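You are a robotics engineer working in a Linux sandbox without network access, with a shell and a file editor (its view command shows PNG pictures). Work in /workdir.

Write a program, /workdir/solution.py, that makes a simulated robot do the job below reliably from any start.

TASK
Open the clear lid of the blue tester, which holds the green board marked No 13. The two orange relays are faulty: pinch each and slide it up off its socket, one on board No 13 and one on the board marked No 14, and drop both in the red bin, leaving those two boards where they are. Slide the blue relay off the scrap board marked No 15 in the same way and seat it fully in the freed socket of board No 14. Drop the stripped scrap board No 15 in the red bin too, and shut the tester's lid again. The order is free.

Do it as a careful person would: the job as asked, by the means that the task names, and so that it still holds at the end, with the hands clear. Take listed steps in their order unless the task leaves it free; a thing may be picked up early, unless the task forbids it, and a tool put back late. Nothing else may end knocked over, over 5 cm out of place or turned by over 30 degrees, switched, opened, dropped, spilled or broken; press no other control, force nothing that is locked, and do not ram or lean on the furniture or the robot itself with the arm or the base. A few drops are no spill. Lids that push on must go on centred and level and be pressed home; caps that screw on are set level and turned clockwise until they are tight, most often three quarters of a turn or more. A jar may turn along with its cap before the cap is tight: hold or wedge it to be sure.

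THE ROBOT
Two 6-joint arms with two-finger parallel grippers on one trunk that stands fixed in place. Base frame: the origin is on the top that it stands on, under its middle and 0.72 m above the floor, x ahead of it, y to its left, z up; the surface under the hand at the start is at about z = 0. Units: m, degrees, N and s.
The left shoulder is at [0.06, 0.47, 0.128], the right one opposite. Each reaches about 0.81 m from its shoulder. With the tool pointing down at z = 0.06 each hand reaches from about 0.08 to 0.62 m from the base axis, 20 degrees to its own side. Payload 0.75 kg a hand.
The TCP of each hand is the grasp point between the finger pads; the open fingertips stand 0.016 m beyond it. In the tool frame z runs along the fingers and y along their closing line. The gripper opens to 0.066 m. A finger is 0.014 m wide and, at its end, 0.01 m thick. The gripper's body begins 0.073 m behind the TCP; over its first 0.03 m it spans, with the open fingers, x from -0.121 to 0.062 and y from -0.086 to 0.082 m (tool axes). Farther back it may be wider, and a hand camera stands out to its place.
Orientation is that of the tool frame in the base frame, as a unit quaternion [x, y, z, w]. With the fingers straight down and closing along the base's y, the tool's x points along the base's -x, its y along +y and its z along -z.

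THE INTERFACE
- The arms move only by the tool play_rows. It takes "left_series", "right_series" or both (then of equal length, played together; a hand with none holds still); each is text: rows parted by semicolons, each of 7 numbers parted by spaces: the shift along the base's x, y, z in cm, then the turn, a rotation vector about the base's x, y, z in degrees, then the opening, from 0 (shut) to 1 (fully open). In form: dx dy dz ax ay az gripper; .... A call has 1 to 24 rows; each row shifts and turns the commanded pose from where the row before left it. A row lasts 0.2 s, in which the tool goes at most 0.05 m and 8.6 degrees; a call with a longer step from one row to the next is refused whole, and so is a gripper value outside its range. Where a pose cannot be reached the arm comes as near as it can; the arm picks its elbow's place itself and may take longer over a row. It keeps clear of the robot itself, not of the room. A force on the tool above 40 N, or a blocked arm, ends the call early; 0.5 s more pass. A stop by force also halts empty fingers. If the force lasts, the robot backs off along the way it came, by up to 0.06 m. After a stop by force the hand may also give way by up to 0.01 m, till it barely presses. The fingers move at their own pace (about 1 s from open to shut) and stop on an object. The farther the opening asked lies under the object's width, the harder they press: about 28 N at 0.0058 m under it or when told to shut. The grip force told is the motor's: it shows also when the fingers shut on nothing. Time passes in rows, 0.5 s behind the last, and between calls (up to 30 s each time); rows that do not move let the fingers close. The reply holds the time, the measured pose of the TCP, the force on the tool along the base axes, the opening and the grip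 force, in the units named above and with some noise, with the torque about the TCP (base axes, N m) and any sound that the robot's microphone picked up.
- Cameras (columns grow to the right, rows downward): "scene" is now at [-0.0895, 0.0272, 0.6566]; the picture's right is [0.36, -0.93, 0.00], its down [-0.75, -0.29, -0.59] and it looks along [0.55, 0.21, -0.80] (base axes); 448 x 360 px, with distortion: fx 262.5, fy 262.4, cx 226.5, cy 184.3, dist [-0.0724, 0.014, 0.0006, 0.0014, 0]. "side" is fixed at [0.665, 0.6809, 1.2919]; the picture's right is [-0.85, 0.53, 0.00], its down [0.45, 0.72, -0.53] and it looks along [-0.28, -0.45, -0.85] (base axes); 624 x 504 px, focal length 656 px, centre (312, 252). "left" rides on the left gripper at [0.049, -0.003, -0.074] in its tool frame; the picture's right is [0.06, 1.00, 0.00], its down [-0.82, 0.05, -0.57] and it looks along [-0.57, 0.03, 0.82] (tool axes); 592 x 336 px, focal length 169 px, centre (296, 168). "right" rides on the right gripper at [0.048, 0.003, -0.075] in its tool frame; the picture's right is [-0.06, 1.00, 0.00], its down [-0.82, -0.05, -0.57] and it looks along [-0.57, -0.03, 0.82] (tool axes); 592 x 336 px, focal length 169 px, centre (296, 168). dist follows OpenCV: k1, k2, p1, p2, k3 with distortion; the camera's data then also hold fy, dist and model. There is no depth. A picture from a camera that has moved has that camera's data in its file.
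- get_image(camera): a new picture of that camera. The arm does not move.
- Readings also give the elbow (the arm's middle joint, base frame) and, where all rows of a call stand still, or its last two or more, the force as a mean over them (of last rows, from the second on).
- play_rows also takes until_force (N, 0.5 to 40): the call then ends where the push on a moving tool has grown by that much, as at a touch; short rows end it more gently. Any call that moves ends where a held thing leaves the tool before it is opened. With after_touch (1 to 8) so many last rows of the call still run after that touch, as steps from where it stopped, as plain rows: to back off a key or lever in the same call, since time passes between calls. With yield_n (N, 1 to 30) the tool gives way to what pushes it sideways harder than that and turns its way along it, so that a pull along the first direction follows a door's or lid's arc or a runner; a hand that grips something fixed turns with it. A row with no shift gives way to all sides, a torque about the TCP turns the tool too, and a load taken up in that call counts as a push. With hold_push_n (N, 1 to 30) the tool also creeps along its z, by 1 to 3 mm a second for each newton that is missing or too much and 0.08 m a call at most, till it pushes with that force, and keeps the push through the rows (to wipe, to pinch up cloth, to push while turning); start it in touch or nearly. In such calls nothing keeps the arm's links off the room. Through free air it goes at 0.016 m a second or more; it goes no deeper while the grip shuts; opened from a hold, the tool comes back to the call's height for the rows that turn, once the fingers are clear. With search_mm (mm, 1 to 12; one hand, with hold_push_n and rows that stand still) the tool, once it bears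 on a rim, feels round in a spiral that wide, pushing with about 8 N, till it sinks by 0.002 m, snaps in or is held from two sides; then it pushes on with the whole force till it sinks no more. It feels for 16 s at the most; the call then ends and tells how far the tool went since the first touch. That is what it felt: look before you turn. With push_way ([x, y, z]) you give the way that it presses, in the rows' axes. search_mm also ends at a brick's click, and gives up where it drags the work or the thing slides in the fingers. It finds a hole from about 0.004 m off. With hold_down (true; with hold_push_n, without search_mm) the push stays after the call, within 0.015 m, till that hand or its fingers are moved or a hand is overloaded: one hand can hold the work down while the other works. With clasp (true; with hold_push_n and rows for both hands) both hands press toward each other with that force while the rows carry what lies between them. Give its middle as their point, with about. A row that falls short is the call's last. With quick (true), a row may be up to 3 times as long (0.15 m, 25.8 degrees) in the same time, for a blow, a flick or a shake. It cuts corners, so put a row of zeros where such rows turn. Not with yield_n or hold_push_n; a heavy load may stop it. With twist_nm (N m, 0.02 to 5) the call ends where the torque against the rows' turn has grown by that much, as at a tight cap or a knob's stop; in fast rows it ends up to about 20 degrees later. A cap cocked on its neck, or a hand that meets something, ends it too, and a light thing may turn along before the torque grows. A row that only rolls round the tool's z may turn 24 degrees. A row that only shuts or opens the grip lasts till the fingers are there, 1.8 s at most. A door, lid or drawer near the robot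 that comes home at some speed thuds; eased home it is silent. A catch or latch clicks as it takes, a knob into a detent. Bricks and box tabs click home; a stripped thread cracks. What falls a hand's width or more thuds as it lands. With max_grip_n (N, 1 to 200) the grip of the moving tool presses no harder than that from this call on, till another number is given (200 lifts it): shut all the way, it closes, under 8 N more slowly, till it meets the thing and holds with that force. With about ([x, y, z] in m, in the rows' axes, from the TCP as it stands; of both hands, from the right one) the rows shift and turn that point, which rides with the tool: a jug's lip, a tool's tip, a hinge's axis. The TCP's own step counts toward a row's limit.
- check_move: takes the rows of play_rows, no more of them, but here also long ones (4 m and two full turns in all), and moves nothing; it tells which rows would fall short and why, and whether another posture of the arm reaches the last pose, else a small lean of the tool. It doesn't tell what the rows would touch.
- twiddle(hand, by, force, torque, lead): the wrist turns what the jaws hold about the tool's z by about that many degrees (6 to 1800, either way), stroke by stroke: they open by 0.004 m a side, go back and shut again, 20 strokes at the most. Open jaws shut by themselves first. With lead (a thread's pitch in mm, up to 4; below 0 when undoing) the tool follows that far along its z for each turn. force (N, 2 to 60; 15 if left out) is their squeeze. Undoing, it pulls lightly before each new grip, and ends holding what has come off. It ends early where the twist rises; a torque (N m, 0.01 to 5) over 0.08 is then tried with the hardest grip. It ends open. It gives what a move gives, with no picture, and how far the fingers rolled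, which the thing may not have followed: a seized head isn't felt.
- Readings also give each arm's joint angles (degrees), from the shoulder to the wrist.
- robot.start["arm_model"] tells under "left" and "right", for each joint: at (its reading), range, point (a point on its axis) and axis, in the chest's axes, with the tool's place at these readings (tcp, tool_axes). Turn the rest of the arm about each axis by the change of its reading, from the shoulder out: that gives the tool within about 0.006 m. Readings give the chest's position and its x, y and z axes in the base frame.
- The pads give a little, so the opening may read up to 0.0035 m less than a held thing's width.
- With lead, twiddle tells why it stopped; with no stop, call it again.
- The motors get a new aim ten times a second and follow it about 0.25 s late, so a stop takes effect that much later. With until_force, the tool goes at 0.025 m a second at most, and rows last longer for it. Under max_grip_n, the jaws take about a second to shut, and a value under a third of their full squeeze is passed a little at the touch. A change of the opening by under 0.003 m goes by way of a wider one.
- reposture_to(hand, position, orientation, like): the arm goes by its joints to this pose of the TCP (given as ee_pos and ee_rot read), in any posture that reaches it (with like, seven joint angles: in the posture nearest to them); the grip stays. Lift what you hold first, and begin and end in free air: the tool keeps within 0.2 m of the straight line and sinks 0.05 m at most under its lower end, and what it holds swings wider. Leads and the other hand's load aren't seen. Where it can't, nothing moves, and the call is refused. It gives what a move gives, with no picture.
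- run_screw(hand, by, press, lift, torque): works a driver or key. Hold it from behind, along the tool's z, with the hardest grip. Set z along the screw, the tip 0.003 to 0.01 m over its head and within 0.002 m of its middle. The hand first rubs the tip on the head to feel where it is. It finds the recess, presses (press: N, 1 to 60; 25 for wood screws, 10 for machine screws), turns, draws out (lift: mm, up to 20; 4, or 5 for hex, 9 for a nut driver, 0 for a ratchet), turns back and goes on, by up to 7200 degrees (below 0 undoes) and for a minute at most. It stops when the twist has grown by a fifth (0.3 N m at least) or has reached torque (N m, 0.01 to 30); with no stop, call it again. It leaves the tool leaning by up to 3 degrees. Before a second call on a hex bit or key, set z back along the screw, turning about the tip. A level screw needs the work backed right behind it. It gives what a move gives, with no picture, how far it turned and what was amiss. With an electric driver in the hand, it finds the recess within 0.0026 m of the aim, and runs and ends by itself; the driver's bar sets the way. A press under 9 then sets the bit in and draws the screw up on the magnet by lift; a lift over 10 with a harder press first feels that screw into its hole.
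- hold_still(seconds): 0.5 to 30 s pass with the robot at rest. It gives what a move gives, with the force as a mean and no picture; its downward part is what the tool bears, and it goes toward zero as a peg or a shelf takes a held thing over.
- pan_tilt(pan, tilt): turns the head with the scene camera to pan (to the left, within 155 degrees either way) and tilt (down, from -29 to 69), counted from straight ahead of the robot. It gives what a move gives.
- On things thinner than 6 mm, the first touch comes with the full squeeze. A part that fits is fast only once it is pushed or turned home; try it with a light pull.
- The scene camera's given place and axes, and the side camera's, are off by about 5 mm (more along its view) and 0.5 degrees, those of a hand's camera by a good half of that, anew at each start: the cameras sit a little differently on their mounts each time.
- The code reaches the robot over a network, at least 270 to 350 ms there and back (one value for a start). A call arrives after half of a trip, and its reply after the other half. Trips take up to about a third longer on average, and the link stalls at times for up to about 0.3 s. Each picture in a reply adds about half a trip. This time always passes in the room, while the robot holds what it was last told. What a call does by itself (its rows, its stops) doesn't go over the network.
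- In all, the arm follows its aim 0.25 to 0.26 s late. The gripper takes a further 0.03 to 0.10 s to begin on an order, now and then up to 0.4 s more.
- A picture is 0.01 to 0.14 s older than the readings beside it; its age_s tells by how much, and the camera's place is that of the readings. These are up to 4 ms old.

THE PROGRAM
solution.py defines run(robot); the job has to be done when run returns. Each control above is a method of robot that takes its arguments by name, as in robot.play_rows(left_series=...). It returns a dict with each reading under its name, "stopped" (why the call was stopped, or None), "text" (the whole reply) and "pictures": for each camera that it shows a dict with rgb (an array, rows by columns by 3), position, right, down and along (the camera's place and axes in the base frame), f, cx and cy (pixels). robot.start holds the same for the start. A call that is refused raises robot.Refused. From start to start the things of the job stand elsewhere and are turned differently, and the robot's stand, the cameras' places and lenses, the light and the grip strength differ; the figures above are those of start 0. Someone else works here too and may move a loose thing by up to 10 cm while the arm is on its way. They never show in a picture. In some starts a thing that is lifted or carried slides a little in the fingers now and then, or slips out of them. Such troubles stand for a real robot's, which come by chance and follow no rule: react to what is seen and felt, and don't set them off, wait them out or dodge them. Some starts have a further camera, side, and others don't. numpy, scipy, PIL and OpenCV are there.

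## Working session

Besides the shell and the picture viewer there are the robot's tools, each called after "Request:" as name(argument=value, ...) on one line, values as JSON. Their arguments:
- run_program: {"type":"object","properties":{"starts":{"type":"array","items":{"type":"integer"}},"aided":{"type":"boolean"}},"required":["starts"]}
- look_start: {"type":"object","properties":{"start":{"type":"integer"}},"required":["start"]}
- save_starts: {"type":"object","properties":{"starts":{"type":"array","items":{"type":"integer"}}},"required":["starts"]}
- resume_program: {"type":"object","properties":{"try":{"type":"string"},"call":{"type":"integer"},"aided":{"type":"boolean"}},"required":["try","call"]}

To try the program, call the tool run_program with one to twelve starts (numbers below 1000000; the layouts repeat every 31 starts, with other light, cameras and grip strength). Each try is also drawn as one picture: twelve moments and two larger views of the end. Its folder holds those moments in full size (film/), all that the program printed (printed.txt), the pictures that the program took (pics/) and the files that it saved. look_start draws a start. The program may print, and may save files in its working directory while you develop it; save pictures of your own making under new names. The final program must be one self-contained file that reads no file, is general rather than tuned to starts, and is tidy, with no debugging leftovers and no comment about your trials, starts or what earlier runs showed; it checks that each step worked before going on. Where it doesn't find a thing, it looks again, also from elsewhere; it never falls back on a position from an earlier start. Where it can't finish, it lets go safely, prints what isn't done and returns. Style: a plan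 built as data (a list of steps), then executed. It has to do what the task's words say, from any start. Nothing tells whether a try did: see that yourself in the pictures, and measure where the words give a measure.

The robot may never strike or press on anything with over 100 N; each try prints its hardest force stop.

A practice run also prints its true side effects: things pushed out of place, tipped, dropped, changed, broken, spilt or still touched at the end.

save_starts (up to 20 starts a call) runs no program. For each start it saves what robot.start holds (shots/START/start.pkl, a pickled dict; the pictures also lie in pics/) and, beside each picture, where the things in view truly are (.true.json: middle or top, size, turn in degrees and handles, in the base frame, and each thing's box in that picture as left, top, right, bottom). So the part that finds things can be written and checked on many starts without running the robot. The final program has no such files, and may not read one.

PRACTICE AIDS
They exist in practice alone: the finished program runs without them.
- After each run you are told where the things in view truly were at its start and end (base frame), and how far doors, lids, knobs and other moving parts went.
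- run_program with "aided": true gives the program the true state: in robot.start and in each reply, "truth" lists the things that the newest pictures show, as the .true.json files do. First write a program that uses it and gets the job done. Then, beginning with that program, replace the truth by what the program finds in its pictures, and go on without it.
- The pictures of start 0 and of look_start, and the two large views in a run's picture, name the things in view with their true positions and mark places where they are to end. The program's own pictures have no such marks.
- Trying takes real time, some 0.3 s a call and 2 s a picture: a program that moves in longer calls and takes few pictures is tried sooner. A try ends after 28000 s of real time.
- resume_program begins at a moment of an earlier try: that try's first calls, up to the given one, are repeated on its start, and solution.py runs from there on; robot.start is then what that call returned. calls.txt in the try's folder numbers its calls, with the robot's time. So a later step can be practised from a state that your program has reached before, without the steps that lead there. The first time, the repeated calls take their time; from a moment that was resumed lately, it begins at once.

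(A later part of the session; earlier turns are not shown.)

View /workdir/view/m1.png

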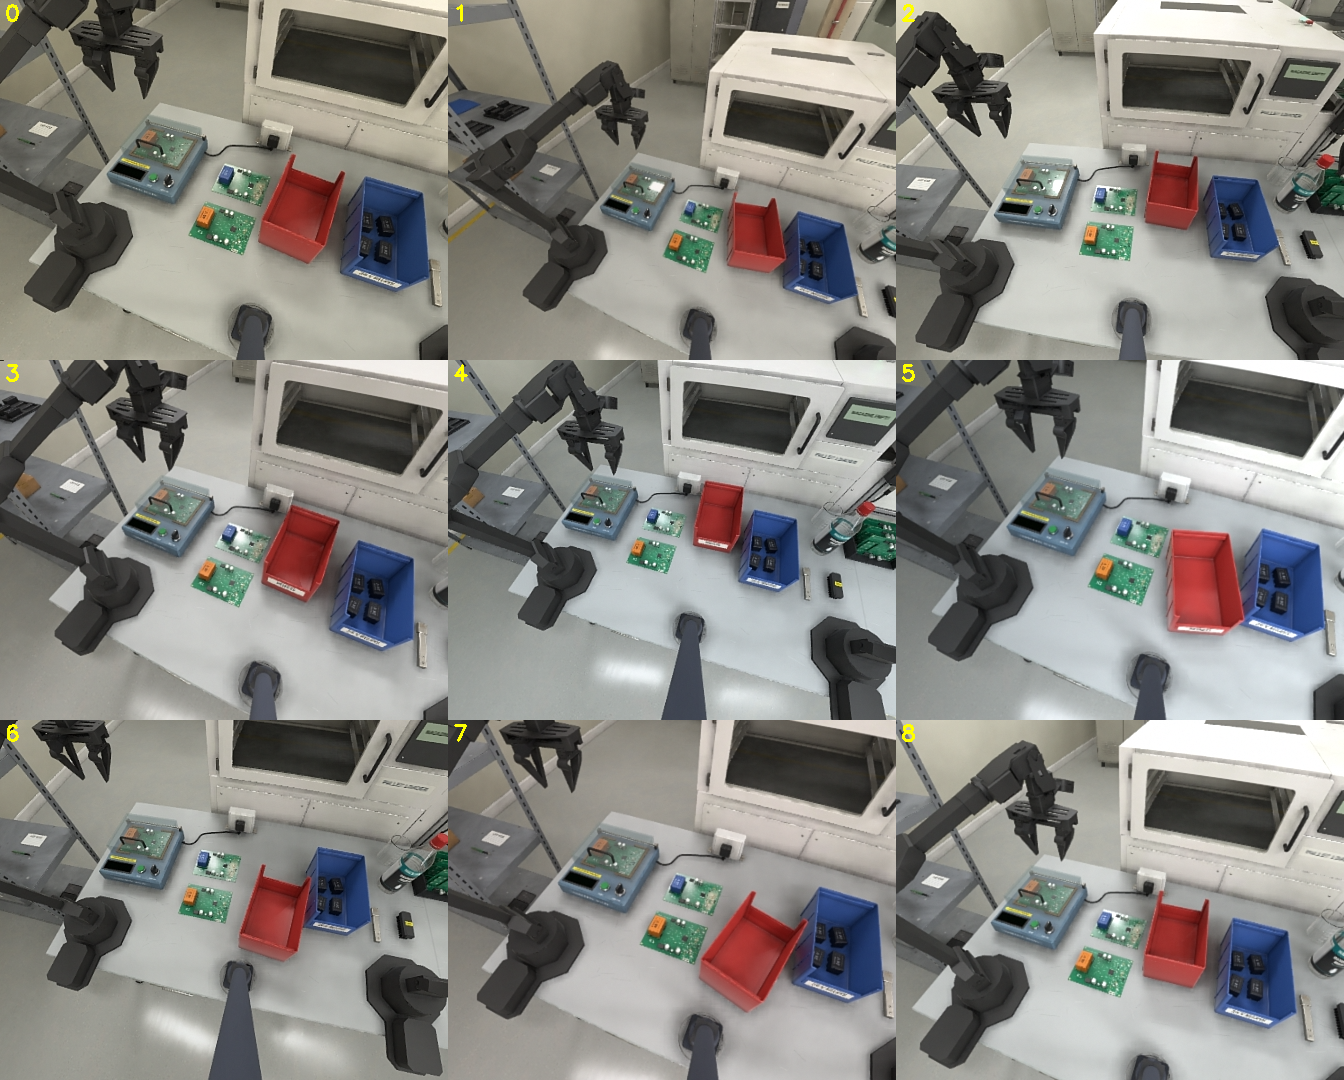

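View /workdir/view/a.png

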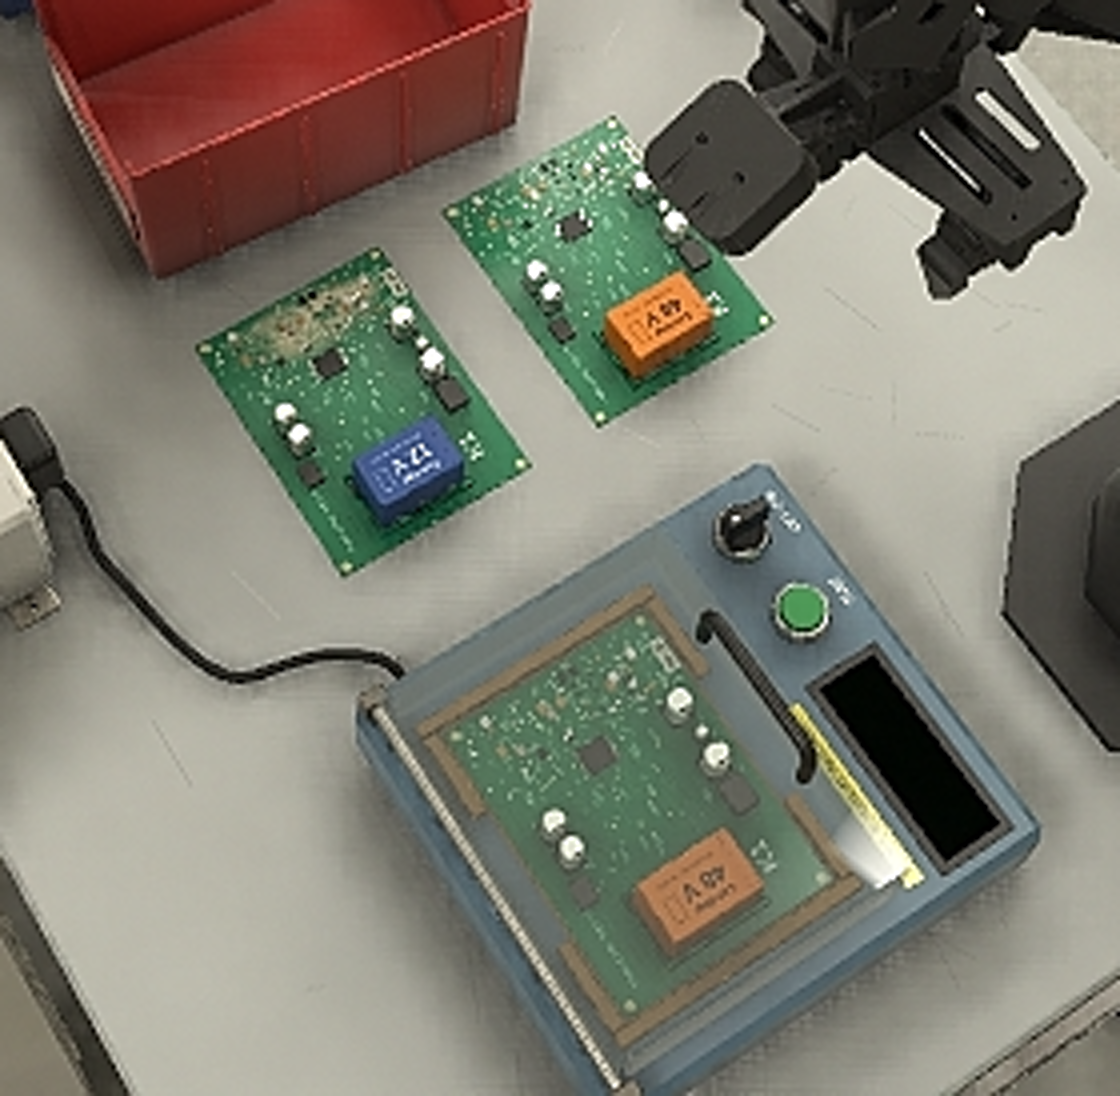

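View /workdir/view/b.png

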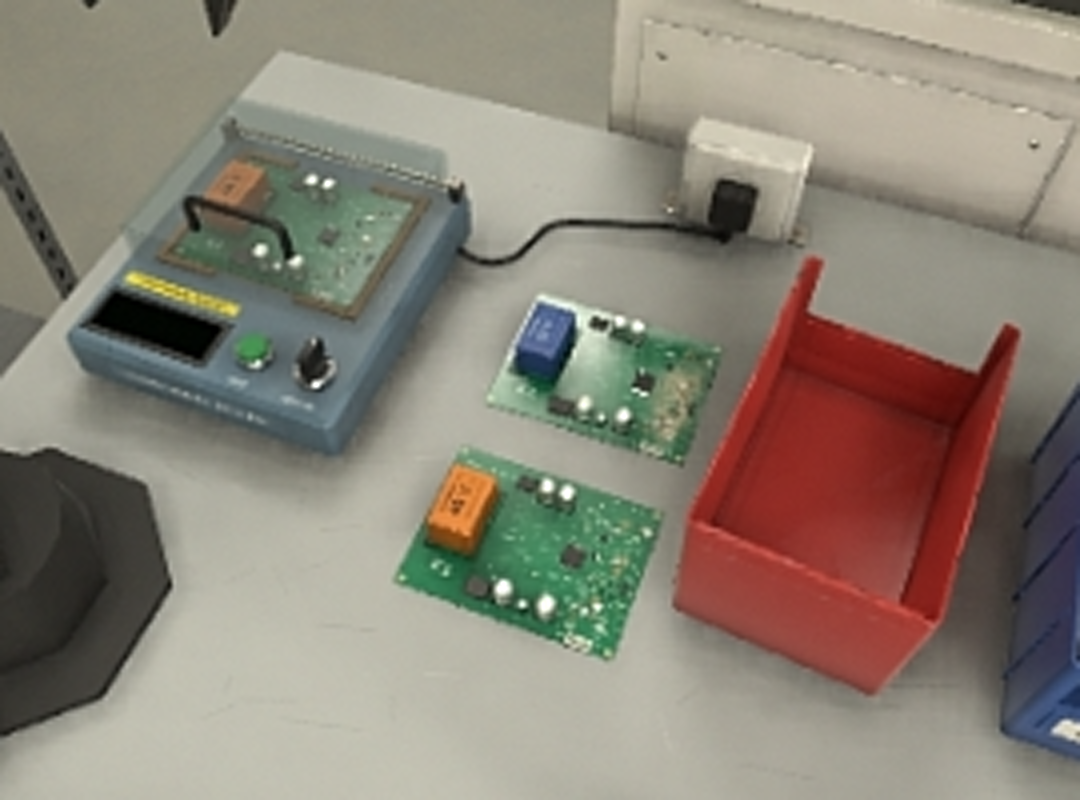

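```bash
cd /workdir; cat > tools/summ.py <<'E'
import pickle, json, glob, numpy as np
for i in range(40):
    s=pickle.load(open(f'shots/{i}/start.pkl','rb'))
    th={}
    for f in glob.glob(f'shots/{i}/pics/*.true.json'):
        for t in json.load(open(f))['things']:
            th[(t['name'],tuple(t.get('centre',t.get('top'))))]=t
    o=f"{i} {'side' if 'side' in s['pictures'] else '----'} "
    for (n,c),t in sorted(th.items()):
        if n in('tester lid',): o+=f" lid{c[:2]}{t['axis']}"
        elif n in ('reject bin','relay socket of board No 14','stock bin') or (n=='circuit board' and c[2]<0.02): o+=f" {n[:7]}{c[:2]}{t['yaw']}"
    print(o)
E
python3 tools/summ.py
```

```text
0 side  circuit(0.38, 0.15)-90.0 reject (0.317, -0.035)85.0 relay s(0.222, 0.202)-90.0 stock b(0.315, -0.245)-90.0 lid(0.386, 0.42)[0.0, 1.0, 0.0]
1 side  circuit(0.38, 0.1)-90.0 reject (0.335, -0.09)100.0 relay s(0.222, 0.152)-90.0 stock b(0.315, -0.295)-90.0 lid(0.386, 0.37)[0.0, 1.0, 0.0]
2 side  circuit(0.38, 0.1)-90.0 reject (0.406, -0.095)85.0 relay s(0.222, 0.152)-90.0 stock b(0.315, -0.295)-90.0 lid(0.386, 0.37)[0.0, 1.0, 0.0]
3 side  circuit(0.38, 0.2)-90.0 reject (0.369, 0.017)-92.0 relay s(0.222, 0.252)-90.0 lid(0.386, 0.47)[0.0, 1.0, 0.0]
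4 side  circuit(0.38, 0.2)-90.0 reject (0.416, -0.004)-88.0 relay s(0.222, 0.252)-90.0 lid(0.386, 0.47)[0.0, 1.0, 0.0]
5 side  circuit(0.38, 0.15)-90.0 reject (0.249, -0.049)-74.0 relay s(0.222, 0.202)-90.0 lid(0.386, 0.42)[0.0, 1.0, 0.0]
6 side  circuit(0.38, 0.15)-90.0 reject (0.198, -0.067)84.0 relay s(0.222, 0.202)-90.0 lid(0.386, 0.42)[0.0, 1.0, 0.0]
7 side  circuit(0.38, 0.15)-90.0 reject (0.221, -0.049)74.0 relay s(0.222, 0.202)-90.0 lid(0.386, 0.42)[0.0, 1.0, 0.0]
8 side  circuit(0.38, 0.2)-90.0 reject (0.358, 0.017)94.0 relay s(0.222, 0.252)-90.0 lid(0.386, 0.47)[0.0, 1.0, 0.0]
9 side  circuit(0.38, 0.15)-90.0 reject (0.354, -0.062)91.0 relay s(0.222, 0.202)-90.0 stock b(0.315, -0.245)-90.0 lid(0.386, 0.42)[0.0, 1.0, 0.0]
10 side  circuit(0.38, 0.15)-90.0 reject (0.252, -0.057)90.0 relay s(0.222, 0.202)-90.0 lid(0.386, 0.42)[0.0, 1.0, 0.0]
11 side  circuit(0.38, 0.15)-90.0 reject (0.407, -0.046)74.0 relay s(0.222, 0.202)-90.0 lid(0.386, 0.42)[0.0, 1.0, 0.0]
12 side  circuit(0.38, 0.2)-90.0 reject (0.441, -0.016)84.0 relay s(0.222, 0.252)-90.0 lid(0.386, 0.47)[0.0, 1.0, 0.0]
13 side  circuit(0.38, 0.15)-90.0 reject (0.235, -0.061)91.0 relay s(0.222, 0.202)-90.0 lid(0.386, 0.42)[0.0, 1.0, 0.0]
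14 side  circuit(0.38, 0.1)-90.0 reject (0.416, -0.1)-107.0 relay s(0.222, 0.152)-90.0 stock b(0.315, -0.295)-90.0 lid(0.386, 0.37)[0.0, 1.0, 0.0]
15 side  circuit(0.38, 0.15)-90.0 reject (0.309, -0.065)-96.0 relay s(0.222, 0.202)-90.0 lid(0.386, 0.42)[0.0, 1.0, 0.0]
16 side  circuit(0.38, 0.15)-90.0 reject (0.355, -0.058)84.0 relay s(0.222, 0.202)-90.0 lid(0.386, 0.42)[0.0, 1.0, 0.0]
17 side  circuit(0.38, 0.15)-90.0 reject (0.293, -0.058)81.0 relay s(0.222, 0.202)-90.0 lid(0.386, 0.42)[0.0, 1.0, 0.0]
18 side  circuit(0.38, 0.15)-90.0 reject (0.269, -0.024)91.0 relay s(0.222, 0.202)-90.0 lid(0.386, 0.42)[0.0, 1.0, 0.0]
19 side  circuit(0.38, 0.15)-90.0 reject (0.293, -0.057)-91.0 relay s(0.222, 0.202)-90.0 lid(0.386, 0.42)[0.0, 1.0, 0.0]
20 side  circuit(0.38, 0.2)-90.0 reject (0.336, -0.002)-90.0 relay s(0.222, 0.252)-90.0 lid(0.386, 0.47)[0.0, 1.0, 0.0]
21 side  circuit(0.38, 0.15)-90.0 reject (0.25, -0.056)88.0 relay s(0.222, 0.202)-90.0 lid(0.386, 0.42)[0.0, 1.0, 0.0]
22 side  circuit(0.38, 0.1)-90.0 reject (0.402, -0.097)-94.0 relay s(0.222, 0.152)-90.0 stock b(0.315, -0.295)-90.0 lid(0.386, 0.37)[0.0, 1.0, 0.0]
23 side  circuit(0.38, 0.1)-90.0 reject (0.376, -0.069)90.0 relay s(0.222, 0.152)-90.0 stock b(0.315, -0.295)-90.0 lid(0.386, 0.37)[0.0, 1.0, 0.0]
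24 side  circuit(0.38, 0.15)-90.0 reject (0.371, -0.047)89.0 relay s(0.222, 0.202)-90.0 lid(0.386, 0.42)[0.0, 1.0, 0.0]
25 side  circuit(0.38, 0.1)-90.0 reject (0.265, -0.102)97.0 relay s(0.222, 0.152)-90.0 stock b(0.315, -0.295)-90.0 lid(0.386, 0.37)[0.0, 1.0, 0.0]
26 side  circuit(0.38, 0.1)-90.0 reject (0.262, -0.125)88.0 relay s(0.222, 0.152)-90.0 stock b(0.315, -0.295)-90.0 lid(0.386, 0.37)[0.0, 1.0, 0.0]
27 side  circuit(0.38, 0.2)-90.0 reject (0.462, -0.004)94.0 relay s(0.222, 0.252)-90.0 lid(0.386, 0.47)[0.0, 1.0, 0.0]
28 side  circuit(0.38, 0.15)-90.0 reject (0.313, -0.055)101.0 relay s(0.222, 0.202)-90.0 lid(0.386, 0.42)[0.0, 1.0, 0.0]
29 side  circuit(0.38, 0.15)-90.0 reject (0.393, -0.038)86.0 relay s(0.222, 0.202)-90.0 lid(0.386, 0.42)[0.0, 1.0, 0.0]
30 side  circuit(0.38, 0.15)-90.0 reject (0.243, -0.051)-92.0 relay s(0.222, 0.202)-90.0 lid(0.386, 0.42)[0.0, 1.0, 0.0]
31 side  circuit(0.38, 0.15)-90.0 reject (0.317, -0.035)85.0 relay s(0.222, 0.202)-90.0 stock b(0.315, -0.245)-90.0 lid(0.386, 0.42)[0.0, 1.0, 0.0]
32 side  circuit(0.38, 0.1)-90.0 reject (0.335, -0.09)100.0 relay s(0.222, 0.152)-90.0 stock b(0.315, -0.295)-90.0 lid(0.386, 0.37)[0.0, 1.0, 0.0]
33 side  circuit(0.38, 0.1)-90.0 reject (0.406, -0.095)85.0 relay s(0.222, 0.152)-90.0 stock b(0.315, -0.295)-90.0 lid(0.386, 0.37)[0.0, 1.0, 0.0]
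34 side  circuit(0.38, 0.2)-90.0 reject (0.369, 0.017)-92.0 relay s(0.222, 0.252)-90.0 lid(0.386, 0.47)[0.0, 1.0, 0.0]
35 side  circuit(0.38, 0.2)-90.0 reject (0.416, -0.004)-88.0 relay s(0.222, 0.252)-90.0 lid(0.386, 0.47)[0.0, 1.0, 0.0]
36 side  circuit(0.38, 0.15)-90.0 reject (0.249, -0.049)-74.0 relay s(0.222, 0.202)-90.0 stock b(0.315, -0.245)-90.0 lid(0.386, 0.42)[0.0, 1.0, 0.0]
37 side  circuit(0.38, 0.15)-90.0 reject (0.198, -0.067)84.0 relay s(0.222, 0.202)-90.0 lid(0.386, 0.42)[0.0, 1.0, 0.0]
38 side  circuit(0.38, 0.15)-90.0 reject (0.221, -0.049)74.0 relay s(0.222, 0.202)-90.0 stock b(0.315, -0.245)-90.0 lid(0.386, 0.42)[0.0, 1.0, 0.0]
39 side  circuit(0.38, 0.2)-90.0 reject (0.358, 0.017)94.0 relay s(0.222, 0.252)-90.0 lid(0.386, 0.47)[0.0, 1.0, 0.0]
```

```bash
cd /workdir; cat > solution.py <<'E'
import numpy as np, pickle
from scipy.spatial.transform import Rotation as Rot
np.set_printoptions(precision=4, suppress=True, linewidth=200)
DOWN = Rot.from_quat([0,1,0,0])
def run(robot):
    print([a for a in dir(robot) if not a.startswith('_')])
    r = robot.start
    print(r.keys())
    cmd_p = np.array(r['left_ee_pos']); cmd_R = Rot.from_quat(r['left_ee_rot'])
    log=[]
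    def go(p, R, g=1.0, still=2):
        nonlocal cmd_p, cmd_R
        d = np.array(p)-cmd_p; w = (R*cmd_R.inv()).as_rotvec(degrees=True)
        n = int(max(1, np.ceil(np.linalg.norm(d)/0.03), np.ceil(np.linalg.norm(w)/7)))
        rows = [' '.join(f'{v:.4f}' for v in [*(d/n*100), *(w/n), g])]*n + [f'0 0 0 0 0 0 {g}']*still
        r = robot.play_rows(left_series='; '.join(rows))
        cmd_p = np.array(p); cmd_R = R
        print('cmd', cmd_p, 'err', np.array(r['left_ee_pos'])-cmd_p, (Rot.from_quat(r['left_ee_rot'])*R.inv()).as_rotvec(degrees=True), 'F', r['left_ft_force'], r['stopped'], list(r['pictures']), r['time'])
        return r
    def tilt(a, yaw=0): return Rot.from_euler('z', yaw, degrees=True)*Rot.from_euler('y', -a, degrees=True)*DOWN
    def pic(c):
        r = robot.get_image(camera=c); log.append(r); return r
    r = go([0.25,0.42,0.25], tilt(0)); print(r['text']); print(r.keys())
    r = pic('left'); print(r['text']); print(r.keys(), r.get('truth'))
    go([0.30,0.42,0.18], tilt(0)); pic('left'); pic('scene'); pic('side')
    go([0.30,0.42,0.18], tilt(-20)); pic('left'); 
    go([0.30,0.42,0.18], tilt(30)); pic('left'); pic('scene'); pic('side')
    go([0.22,0.18,0.18], tilt(0)); pic('left'); pic('scene'); pic('side')
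    go([0.22,0.20,0.08], tilt(0)); pic('left'); pic('scene'); pic('side')
    go([0.22,0.20,0.055], tilt(0)); pic('left')
    go([0.22,0.20,0.055], tilt(0),0.5,5); pic('left')
    go([0.22,0.20,0.055], tilt(0),0.0,5); pic('left')
    go([0.22,0.20,0.08], tilt(0),1.0,5)
    go([0.38,0.20,0.08], tilt(0)); pic('left'); pic('scene'); pic('side')
    go([0.33,0.20,0.06], tilt(20)); pic('left')
    go([0.33,0.18,0.06], tilt(20)); pic('left')
    go([0.33,0.20,0.2], tilt(0)); pic('left')
    print(robot.check_move(left_series='0 -30 0 0 0 0 1')['text'])
    pickle.dump(log, open('log.pkl','wb'))
E
```

```text
(no output)
```

Request:
run_program(starts=[0], aided=true)

```text
start 0: the program ran to its end; ended at 42 s after 38 calls; force stops 0; side effects: none; picture: runs/003_start0/film.png
truly, at the start (base frame, m): tester lid middle [0.386, 0.42, 0.089], turned to -0.0 degrees (shut 0.0, open 85.0); relay middle [0.392, 0.472, 0.069], turned -90.0 degrees; reject bin middle [0.317, -0.035, 0.063], turned 85.0 degrees; relay middle [0.222, 0.202, 0.017], turned -90.0 degrees; relay middle [0.382, 0.202, 0.017], turned -90.0 degrees; relay socket of board No 14 top [0.222, 0.202, 0.002], turned -90.0 degrees; circuit board middle [0.38, 0.15, 0.01], turned -90.0 degrees; lid middle [0.43, -0.47, 0.236], turned -90.0 degrees; deionised water bottle middle [0.43, -0.47, 0.122], turned -90.0 degrees; antistatic brush middle [0.27, -0.5, 0.018], turned -90.0 degrees; tester power switch middle [0.267, 0.335, 0.071], turned to 0.0 degrees (shut 0.0, open 90.0); tester start button middle [0.267, 0.385, 0.061], slid to -0.0 (shut 0.0, open 0.004); spare gripper jaw middle [0.26, -0.41, 0.006], turned -90.0 degrees; circuit board middle [0.435, -0.66,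 0.064], turned -90.0 degrees; circuit board middle [0.39, 0.42, 0.062], turned -90.0 degrees; stock bin middle [0.315, -0.245, 0.063], turned -90.0 degrees
truly, at the end (base frame, m): tester lid middle [0.386, 0.42, 0.089], turned to -0.0 degrees (shut 0.0, open 85.0); relay middle [0.392, 0.472, 0.069], turned -90.0 degrees; reject bin middle [0.317, -0.035, 0.063], turned 85.0 degrees; relay middle [0.222, 0.202, 0.017], turned -90.0 degrees; relay middle [0.382, 0.202, 0.017], turned -90.0 degrees; relay socket of board No 14 top [0.222, 0.202, 0.002], turned -90.0 degrees; circuit board middle [0.38, 0.15, 0.01], turned -90.0 degrees; lid middle [0.43, -0.47, 0.236], turned -90.0 degrees; tester power switch middle [0.267, 0.335, 0.071], turned to 0.0 degrees (shut 0.0, open 90.0); circuit board middle [0.22, 0.15, 0.01], turned -90.0 degrees; tester start button middle [0.267, 0.385, 0.061], slid to -0.0 (shut 0.0, open 0.004); board tester cord middle [0.513, 0.198, 0.009]; deionised water bottle middle [0.43, -0.47, 0.122], turned -90.0 degrees; circuit board middle [0.39, 0.42, 0.062], turned -90.0 degrees; board tester middle [0.355, 0.42, 0.035], turned -90.0 degrees; board tester plug middle [0.558, 0.1, 0.046], turned -90.0 degrees
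truly, parts that move: tester lid turns from 0 (shut) to 85 (open) degrees: -0 at the start, -0 to -0 on the way, -0 at the end; tester power switch turns from 0 (shut) to 90 (open) degrees: 0 at the start, 0 to 0 on the way, 0 at the end; tester start button slides from 0 (shut) to 4 (open) mm: -0 at the start, -0 to -0 on the way, -0 at the end
, 0.335, 0.052], 'now': 0.0, 'shut_open': [0.0, 90.0]}, {'name': 'circuit board', 'centre': [0.39, 0.42, 0.062], 'size': [0.158, 0.118, 0.02], 'yaw': -90.0, 'tilt': 0, 'foot_top_z': [0.052, 0.072]}, {'name': 'board tester', 'centre': [0.355, 0.42, 0.035], 'size': [0.23, 0.25, 0.07], 'yaw': -90.0, 'tilt': 0, 'foot_top_z': [0.0, 0.07]}, {'name': 'deionised water bottle', 'centre': [0.43, -0.47, 0.122], 'size': [0.076, 0.076, 0.243], 'yaw': -90.0, 'tilt': 0, 'foot_top_z': [0.0, 0.243]}, {'name': 'antistatic brush', 'centre': [0.27, -0.5, 0.018], 'size': [0.032, 0.09, 0.036], 'yaw': -90.0, 'tilt': 0, 'foot_top_z': [0.0, 0.036]}, {'name': 'spare gripper jaw', 'centre': [0.26, -0.41, 0.006], 'size': [0.024, 0.12, 0.012], 'yaw': -90.0, 'tilt': 0, 'foot_top_z': [0.0, 0.012]}, {'name': 'circuit board', 'centre': [0.435, -0.66, 0.064], 'size': [0.158, 0.118, 0.02], 'yaw': -90.0, 'tilt': 91, 'foot_top_z': [0.005, 0.123]}]
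cmd [0.3  0.42 0.18] err [-0.0022  0.0011  0.0035] [-0.3438 -0.4584 -0.1146] F [0.2, -1.6, 6.0] None [] 4.6
cmd [0.3  0.42 0.18] err [-0.003   0.0014  0.0003] [-0.2457 -0.4157 -0.0731] F [-9.2, 1.7, -4.6] None [] 7.8
cmd [0.3  0.42 0.18] err [-0.001   0.0004 -0.0005] [-0.1324  0.5654 -0.3915] F [8.6, -0.5, 5.5] None [] 11.2
cmd [0.22 0.18 0.18] err [-0.0009  0.0042 -0.0012] [ 0.2292 -0.3438 -0.2292] F [-3.9, 8.5, -3.8] None [] 15.7
cmd [0.22 0.2  0.08] err [-0.0032  0.0017  0.0035] [-0.2292 -0.4584 -0.1146] F [-0.9, -1.9, 6.1] None [] 19.2
cmd [0.22  0.2   0.055] err [-0.0015  0.0014  0.0033] [-0.2292 -0.4584 -0.1146] F [1.1, -1.0, 6.9] None [] 22.0
cmd [0.22  0.2   0.055] err [-0.0017  0.0019  0.0018] [-0.2292 -0.4584  0.    ] F [0.5, -2.4, 4.4] None [] 24.9
cmd [0.22  0.2   0.055] err [-0.0021  0.0029  0.0013] [ 0.     -0.3438  0.    ] F [-2.2, 1.4, 2.1] None [] 28.0
cmd [0.22 0.2  0.08] err [-0.0045  0.0044 -0.0088] [ 1.2604  0.4583 -0.1146] F [1.2, 0.0, -8.6] None [] 30.5
cmd [0.38 0.2  0.08] err [-0.0037  0.003  -0.0022] [ 0.1146 -0.1146  0.    ] F [-10.5, 7.7, -1.7] None [] 32.9
cmd [0.33 0.2  0.06] err [-0.0018  0.0029 -0.0081] [1.0358 1.     0.0663] F [8.2, -9.7, -3.2] None [] 36.2
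cmd [0.33 0.18 0.06] err [-0.0026  0.0036 -0.0015] [-0.093   0.3028 -0.1328] F [-6.2, 10.2, -1.5] None [] 38.1
cmd [0.33 0.2  0.2 ] err [-0.0016  0.0006 -0.0086] [0.6875 0.6875 0.    ] F [-3.9, 3.1, -7.0] None [] 40.8
left hand would fall short: row 1 (row 1: the arm is stretched; short by 0.095 m and 0.0 degrees; no clear posture reaches the last pose from here)
```

```bash
cd /workdir; ls runs/003_start0 runs/003_start0/*/; cut -c1-400 runs/003_start0/printed.txt | head -60; cat runs/003_start0/calls.txt | cut -c1-200 | head
```

```text
runs/003_start0:
calls.txt
film
film.png
log.pkl
pics
printed.txt
solution.py

runs/003_start0/film/:
00_0s.png
01_5s.png
02_11s.png
03_12s.png
04_17s.png
05_20s.png
06_20s.png
07_26s.png
08_33s.png
09_34s.png
10_41s.png
11_42s.png

runs/003_start0/pics/:
000_left.json
000_left.png
000_right.json
000_right.png
000_scene.json
000_scene.png
000_side.json
000_side.png
002_left.json
002_left.png
004_left.json
004_left.png
005_scene.json
005_scene.png
006_side.json
006_side.png
008_left.json
008_left.png
011_left.json
011_left.png
012_scene.json
012_scene.png
013_side.json
013_side.png
015_left.json
015_left.png
016_scene.json
016_scene.png
017_side.json
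017_side.png
019_left.json
019_left.png
020_scene.json
020_scene.png
021_side.json
021_side.png
023_left.json
023_left.png
025_left.json
025_left.png
028_left.json
028_left.png
032_left.json
032_left.png
033_scene.json
033_scene.png
034_side.json
034_side.png
036_left.json
036_left.png
038_left.json
038_left.png
041_left.json
041_left.png
['Refused', 'start']
dict_keys(['stopped', 'text', 'time', 'left_ee_pos', 'left_ee_rot', 'left_ft_force', 'left_torque', 'left_opening', 'left_grasp_force', 'left_joint angles', 'left_elbow', 'right_ee_pos', 'right_ee_rot', 'right_ft_force', 'right_torque', 'right_opening', 'right_grasp_force', 'right_joint angles', 'right_elbow', 'chest position', 'chest axes', 'head pan, tilt', 'truth', 'pictures', 'arm_model'])
cmd [0.25 0.42 0.25] err [-0.0008  0.0005  0.0007] [ 0.      0.573  -0.1146] F [7.8, -3.3, 7.3] None [] 2.3
time: 2.3
left_ee_pos: [0.2492, 0.4205, 0.2507]
left_ee_rot: [0.001, 1.0, 0.0, -0.005]
left_ft_force: [7.8, -3.3, 7.3]
left_mean force: [7.45, -2.76, 6.12]
left_torque: [0.2, 0.34, 0.05]
left_opening: 0.0657
left_grasp_force: 0.1
left_joint angles: [14.5, -30.5, 0.0, 114.0, 0.2, 97.0, 14.4]
left_elbow: [-0.038, 0.4972, 0.4186]
right_ee_pos: [0.3005, -0.47, 0.3264]
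right_ee_rot: [0.0, 1.0, -0.001, -0.003]
right_ft_force: [1.0, -0.9, 0.1]
right_mean force: [0.62, -0.85, 0.71]
right_torque: [0.09, -0.03, 0.04]
right_opening: 0.0662
right_grasp_force: 0.1
right_joint angles: [0.1, -19.3, 0.0, 90.7, -0.1, 108.9, 0.0]
right_elbow: [0.0173, -0.4715, 0.4315]
left joints allow a turn about the tool's z of: [190.0, -160.0]
chest position: [0.0001, 0.0001, 0.128]
chest axes: [[1.0, 0.0, 0.0], [0.0, 1.0, 0.0], [0.0, 0.0, 1.0]]
head pan, tilt: [21.1, 53.6]
dict_keys(['stopped', 'text', 'time', 'left_ee_pos', 'left_ee_rot', 'left_ft_force', 'left_mean force', 'left_torque', 'left_opening', 'left_grasp_force', 'left_joint angles', 'left_elbow', 'right_ee_pos', 'right_ee_rot', 'right_ft_force', 'right_mean force', 'right_torque', 'right_opening', 'right_grasp_force', 'right_joint angles', 'right_elbow', "left joints allow a turn about the tool's z of",
taken
dict_keys(['stopped', 'text', 'taken', 'truth', 'pictures']) [{'name': 'tester lid', 'centre': [0.386, 0.42, 0.089], 'handles': [[0.327, 0.42, 0.132]], 'moves': 'turns', 'axis': [0.0, 1.0, 0.0], 'pivot': [0.471, 0.42, 0.064], 'now': -0.0, 'shut_open': [0.0, 85.0]}, {'name': 'relay', 'centre': [0.392, 0.472, 0.069], 'size': [0.032, 0.05, 0.03], 'yaw': -90.0, 'tilt': 0, 'foot_top_z': [0.054, 0.084]}
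cmd [0.3  0.42 0.18] err [-0.0022  0.0011  0.0035] [-0.3438 -0.4584 -0.1146] F [0.2, -1.6, 6.0] None [] 4.6
cmd [0.3  0.42 0.18] err [-0.003   0.0014  0.0003] [-0.2457 -0.4157 -0.0731] F [-9.2, 1.7, -4.6] None [] 7.8
cmd [0.3  0.42 0.18] err [-0.001   0.0004 -0.0005] [-0.1324  0.5654 -0.3915] F [8.6, -0.5, 5.5] None [] 11.2
cmd [0.22 0.18 0.18] err [-0.0009  0.0042 -0.0012] [ 0.2292 -0.3438 -0.2292] F [-3.9, 8.5, -3.8] None [] 15.7
cmd [0.22 0.2  0.08] err [-0.0032  0.0017  0.0035] [-0.2292 -0.4584 -0.1146] F [-0.9, -1.9, 6.1] None [] 19.2
cmd [0.22  0.2   0.055] err [-0.0015  0.0014  0.0033] [-0.2292 -0.4584 -0.1146] F [1.1, -1.0, 6.9] None [] 22.0
cmd [0.22  0.2   0.055] err [-0.0017  0.0019  0.0018] [-0.2292 -0.4584  0.    ] F [0.5, -2.4, 4.4] None [] 24.9
cmd [0.22  0.2   0.055] err [-0.0021  0.0029  0.0013] [ 0.     -0.3438  0.    ] F [-2.2, 1.4, 2.1] None [] 28.0
cmd [0.22 0.2  0.08] err [-0.0045  0.0044 -0.0088] [ 1.2604  0.4583 -0.1146] F [1.2, 0.0, -8.6] None [] 30.5
cmd [0.38 0.2  0.08] err [-0.0037  0.003  -0.0022] [ 0.1146 -0.1146  0.    ] F [-10.5, 7.7, -1.7] None [] 32.9
cmd [0.33 0.2  0.06] err [-0.0018  0.0029 -0.0081] [1.0358 1.     0.0663] F [8.2, -9.7, -3.2] None [] 36.2
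cmd [0.33 0.18 0.06] err [-0.0026  0.0036 -0.0015] [-0.093   0.3028 -0.1328] F [-6.2, 10.2, -1.5] None [] 38.1
cmd [0.33 0.2  0.2 ] err [-0.0016  0.0006 -0.0086] [0.6875 0.6875 0.    ] F [-3.9, 3.1, -7.0] None [] 40.8
left hand would fall short: row 1 (row 1: the arm is stretched; short by 0.095 m and 0.0 degrees; no clear posture reaches the last pose from here)
1 2.3 s play_rows
2 2.6 s get_image
3 4.6 s play_rows
4 4.9 s get_image
5 5.4 s get_image
6 5.9 s get_image
7 7.8 s play_rows
8 8.2 s get_image
9 11.2 s play_rows
10 11.6 s get_image
```

View /workdir/runs/003_start0/film.png

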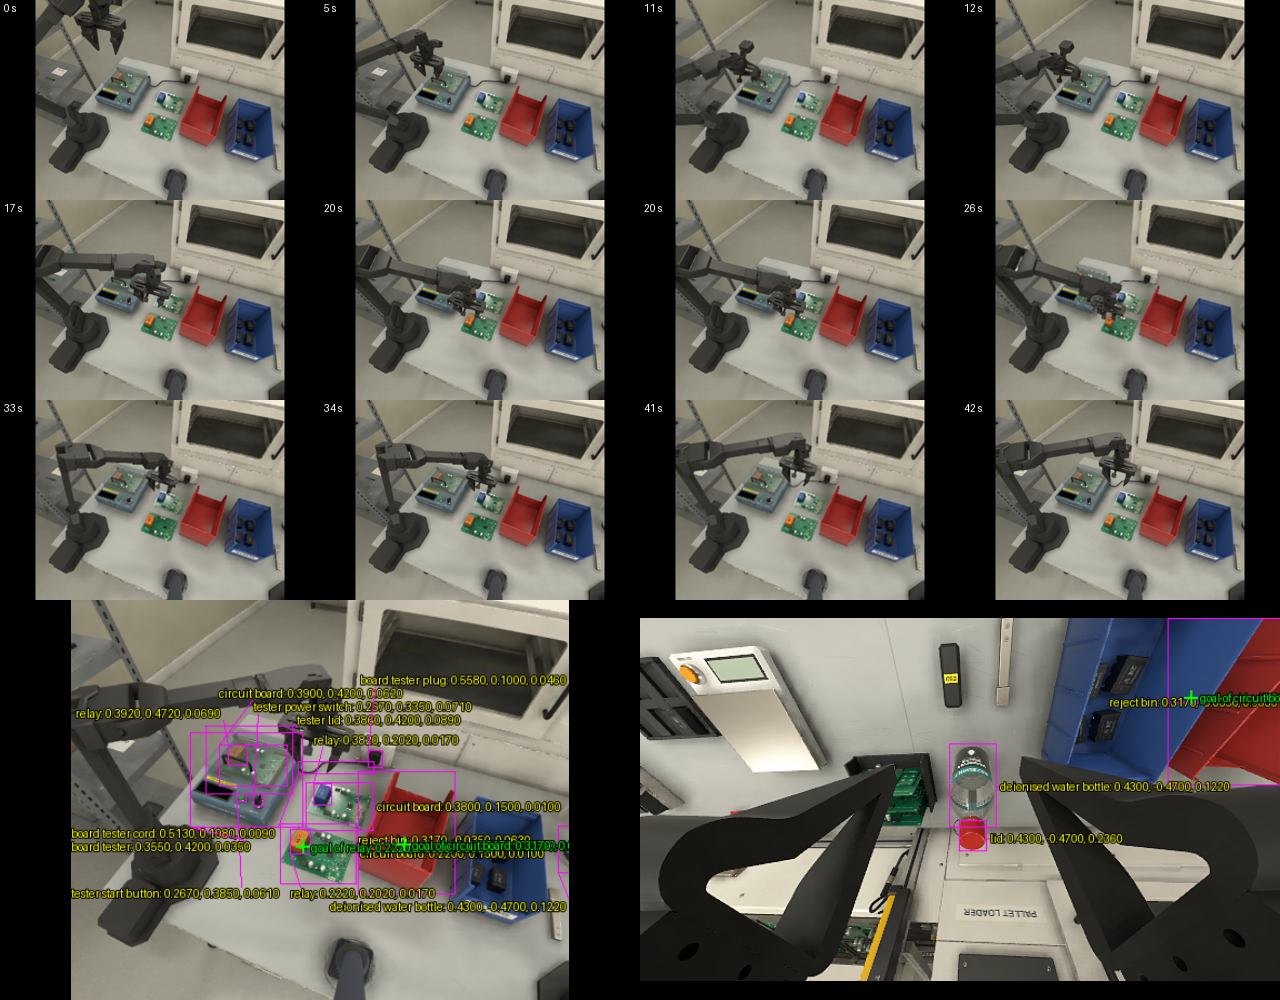

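```bash
cd /workdir; cat > tools/m.py <<'E'
import sys, cv2, numpy as np, os
# m.py out cols scale files...
out=sys.argv[1]; n=int(sys.argv[2]); sc=float(sys.argv[3]); ims=[]
for f in sys.argv[4:]:
    crop=None
    if '@' in f: f,c=f.split('@'); crop=[int(a) for a in c.split(',')]
    im=cv2.imread(f)
    if crop: im=im[crop[1]:crop[3],crop[0]:crop[2]]
    im=cv2.resize(im,None,fx=sc,fy=sc,interpolation=cv2.INTER_CUBIC)
    cv2.putText(im,os.path.basename(f)[:-4],(5,15),0,0.5,(0,255,255),1); ims.append(im)
H=max(i.shape[0] for i in ims); W=max(i.shape[1] for i in ims)
ims=[cv2.copyMakeBorder(i,0,H-i.shape[0],0,W-i.shape[1],0) for i in ims]
while len(ims)%n: ims.append(ims[0]*0)
cv2.imwrite(out,np.vstack([np.hstack(ims[k:k+n]) for k in range(0,len(ims),n)]))
E
P=runs/003_start0/pics; python3 tools/m.py view/a.png 3 1 $P/0{02,04,08,11,15,19,23,25,28,32,36,38}_left.png; python3 tools/m.py view/b.png 2 3 $P/013_side.png@280,230,530,504 $P/034_side.png@200,200,450,474
```

```text
(no output)
```

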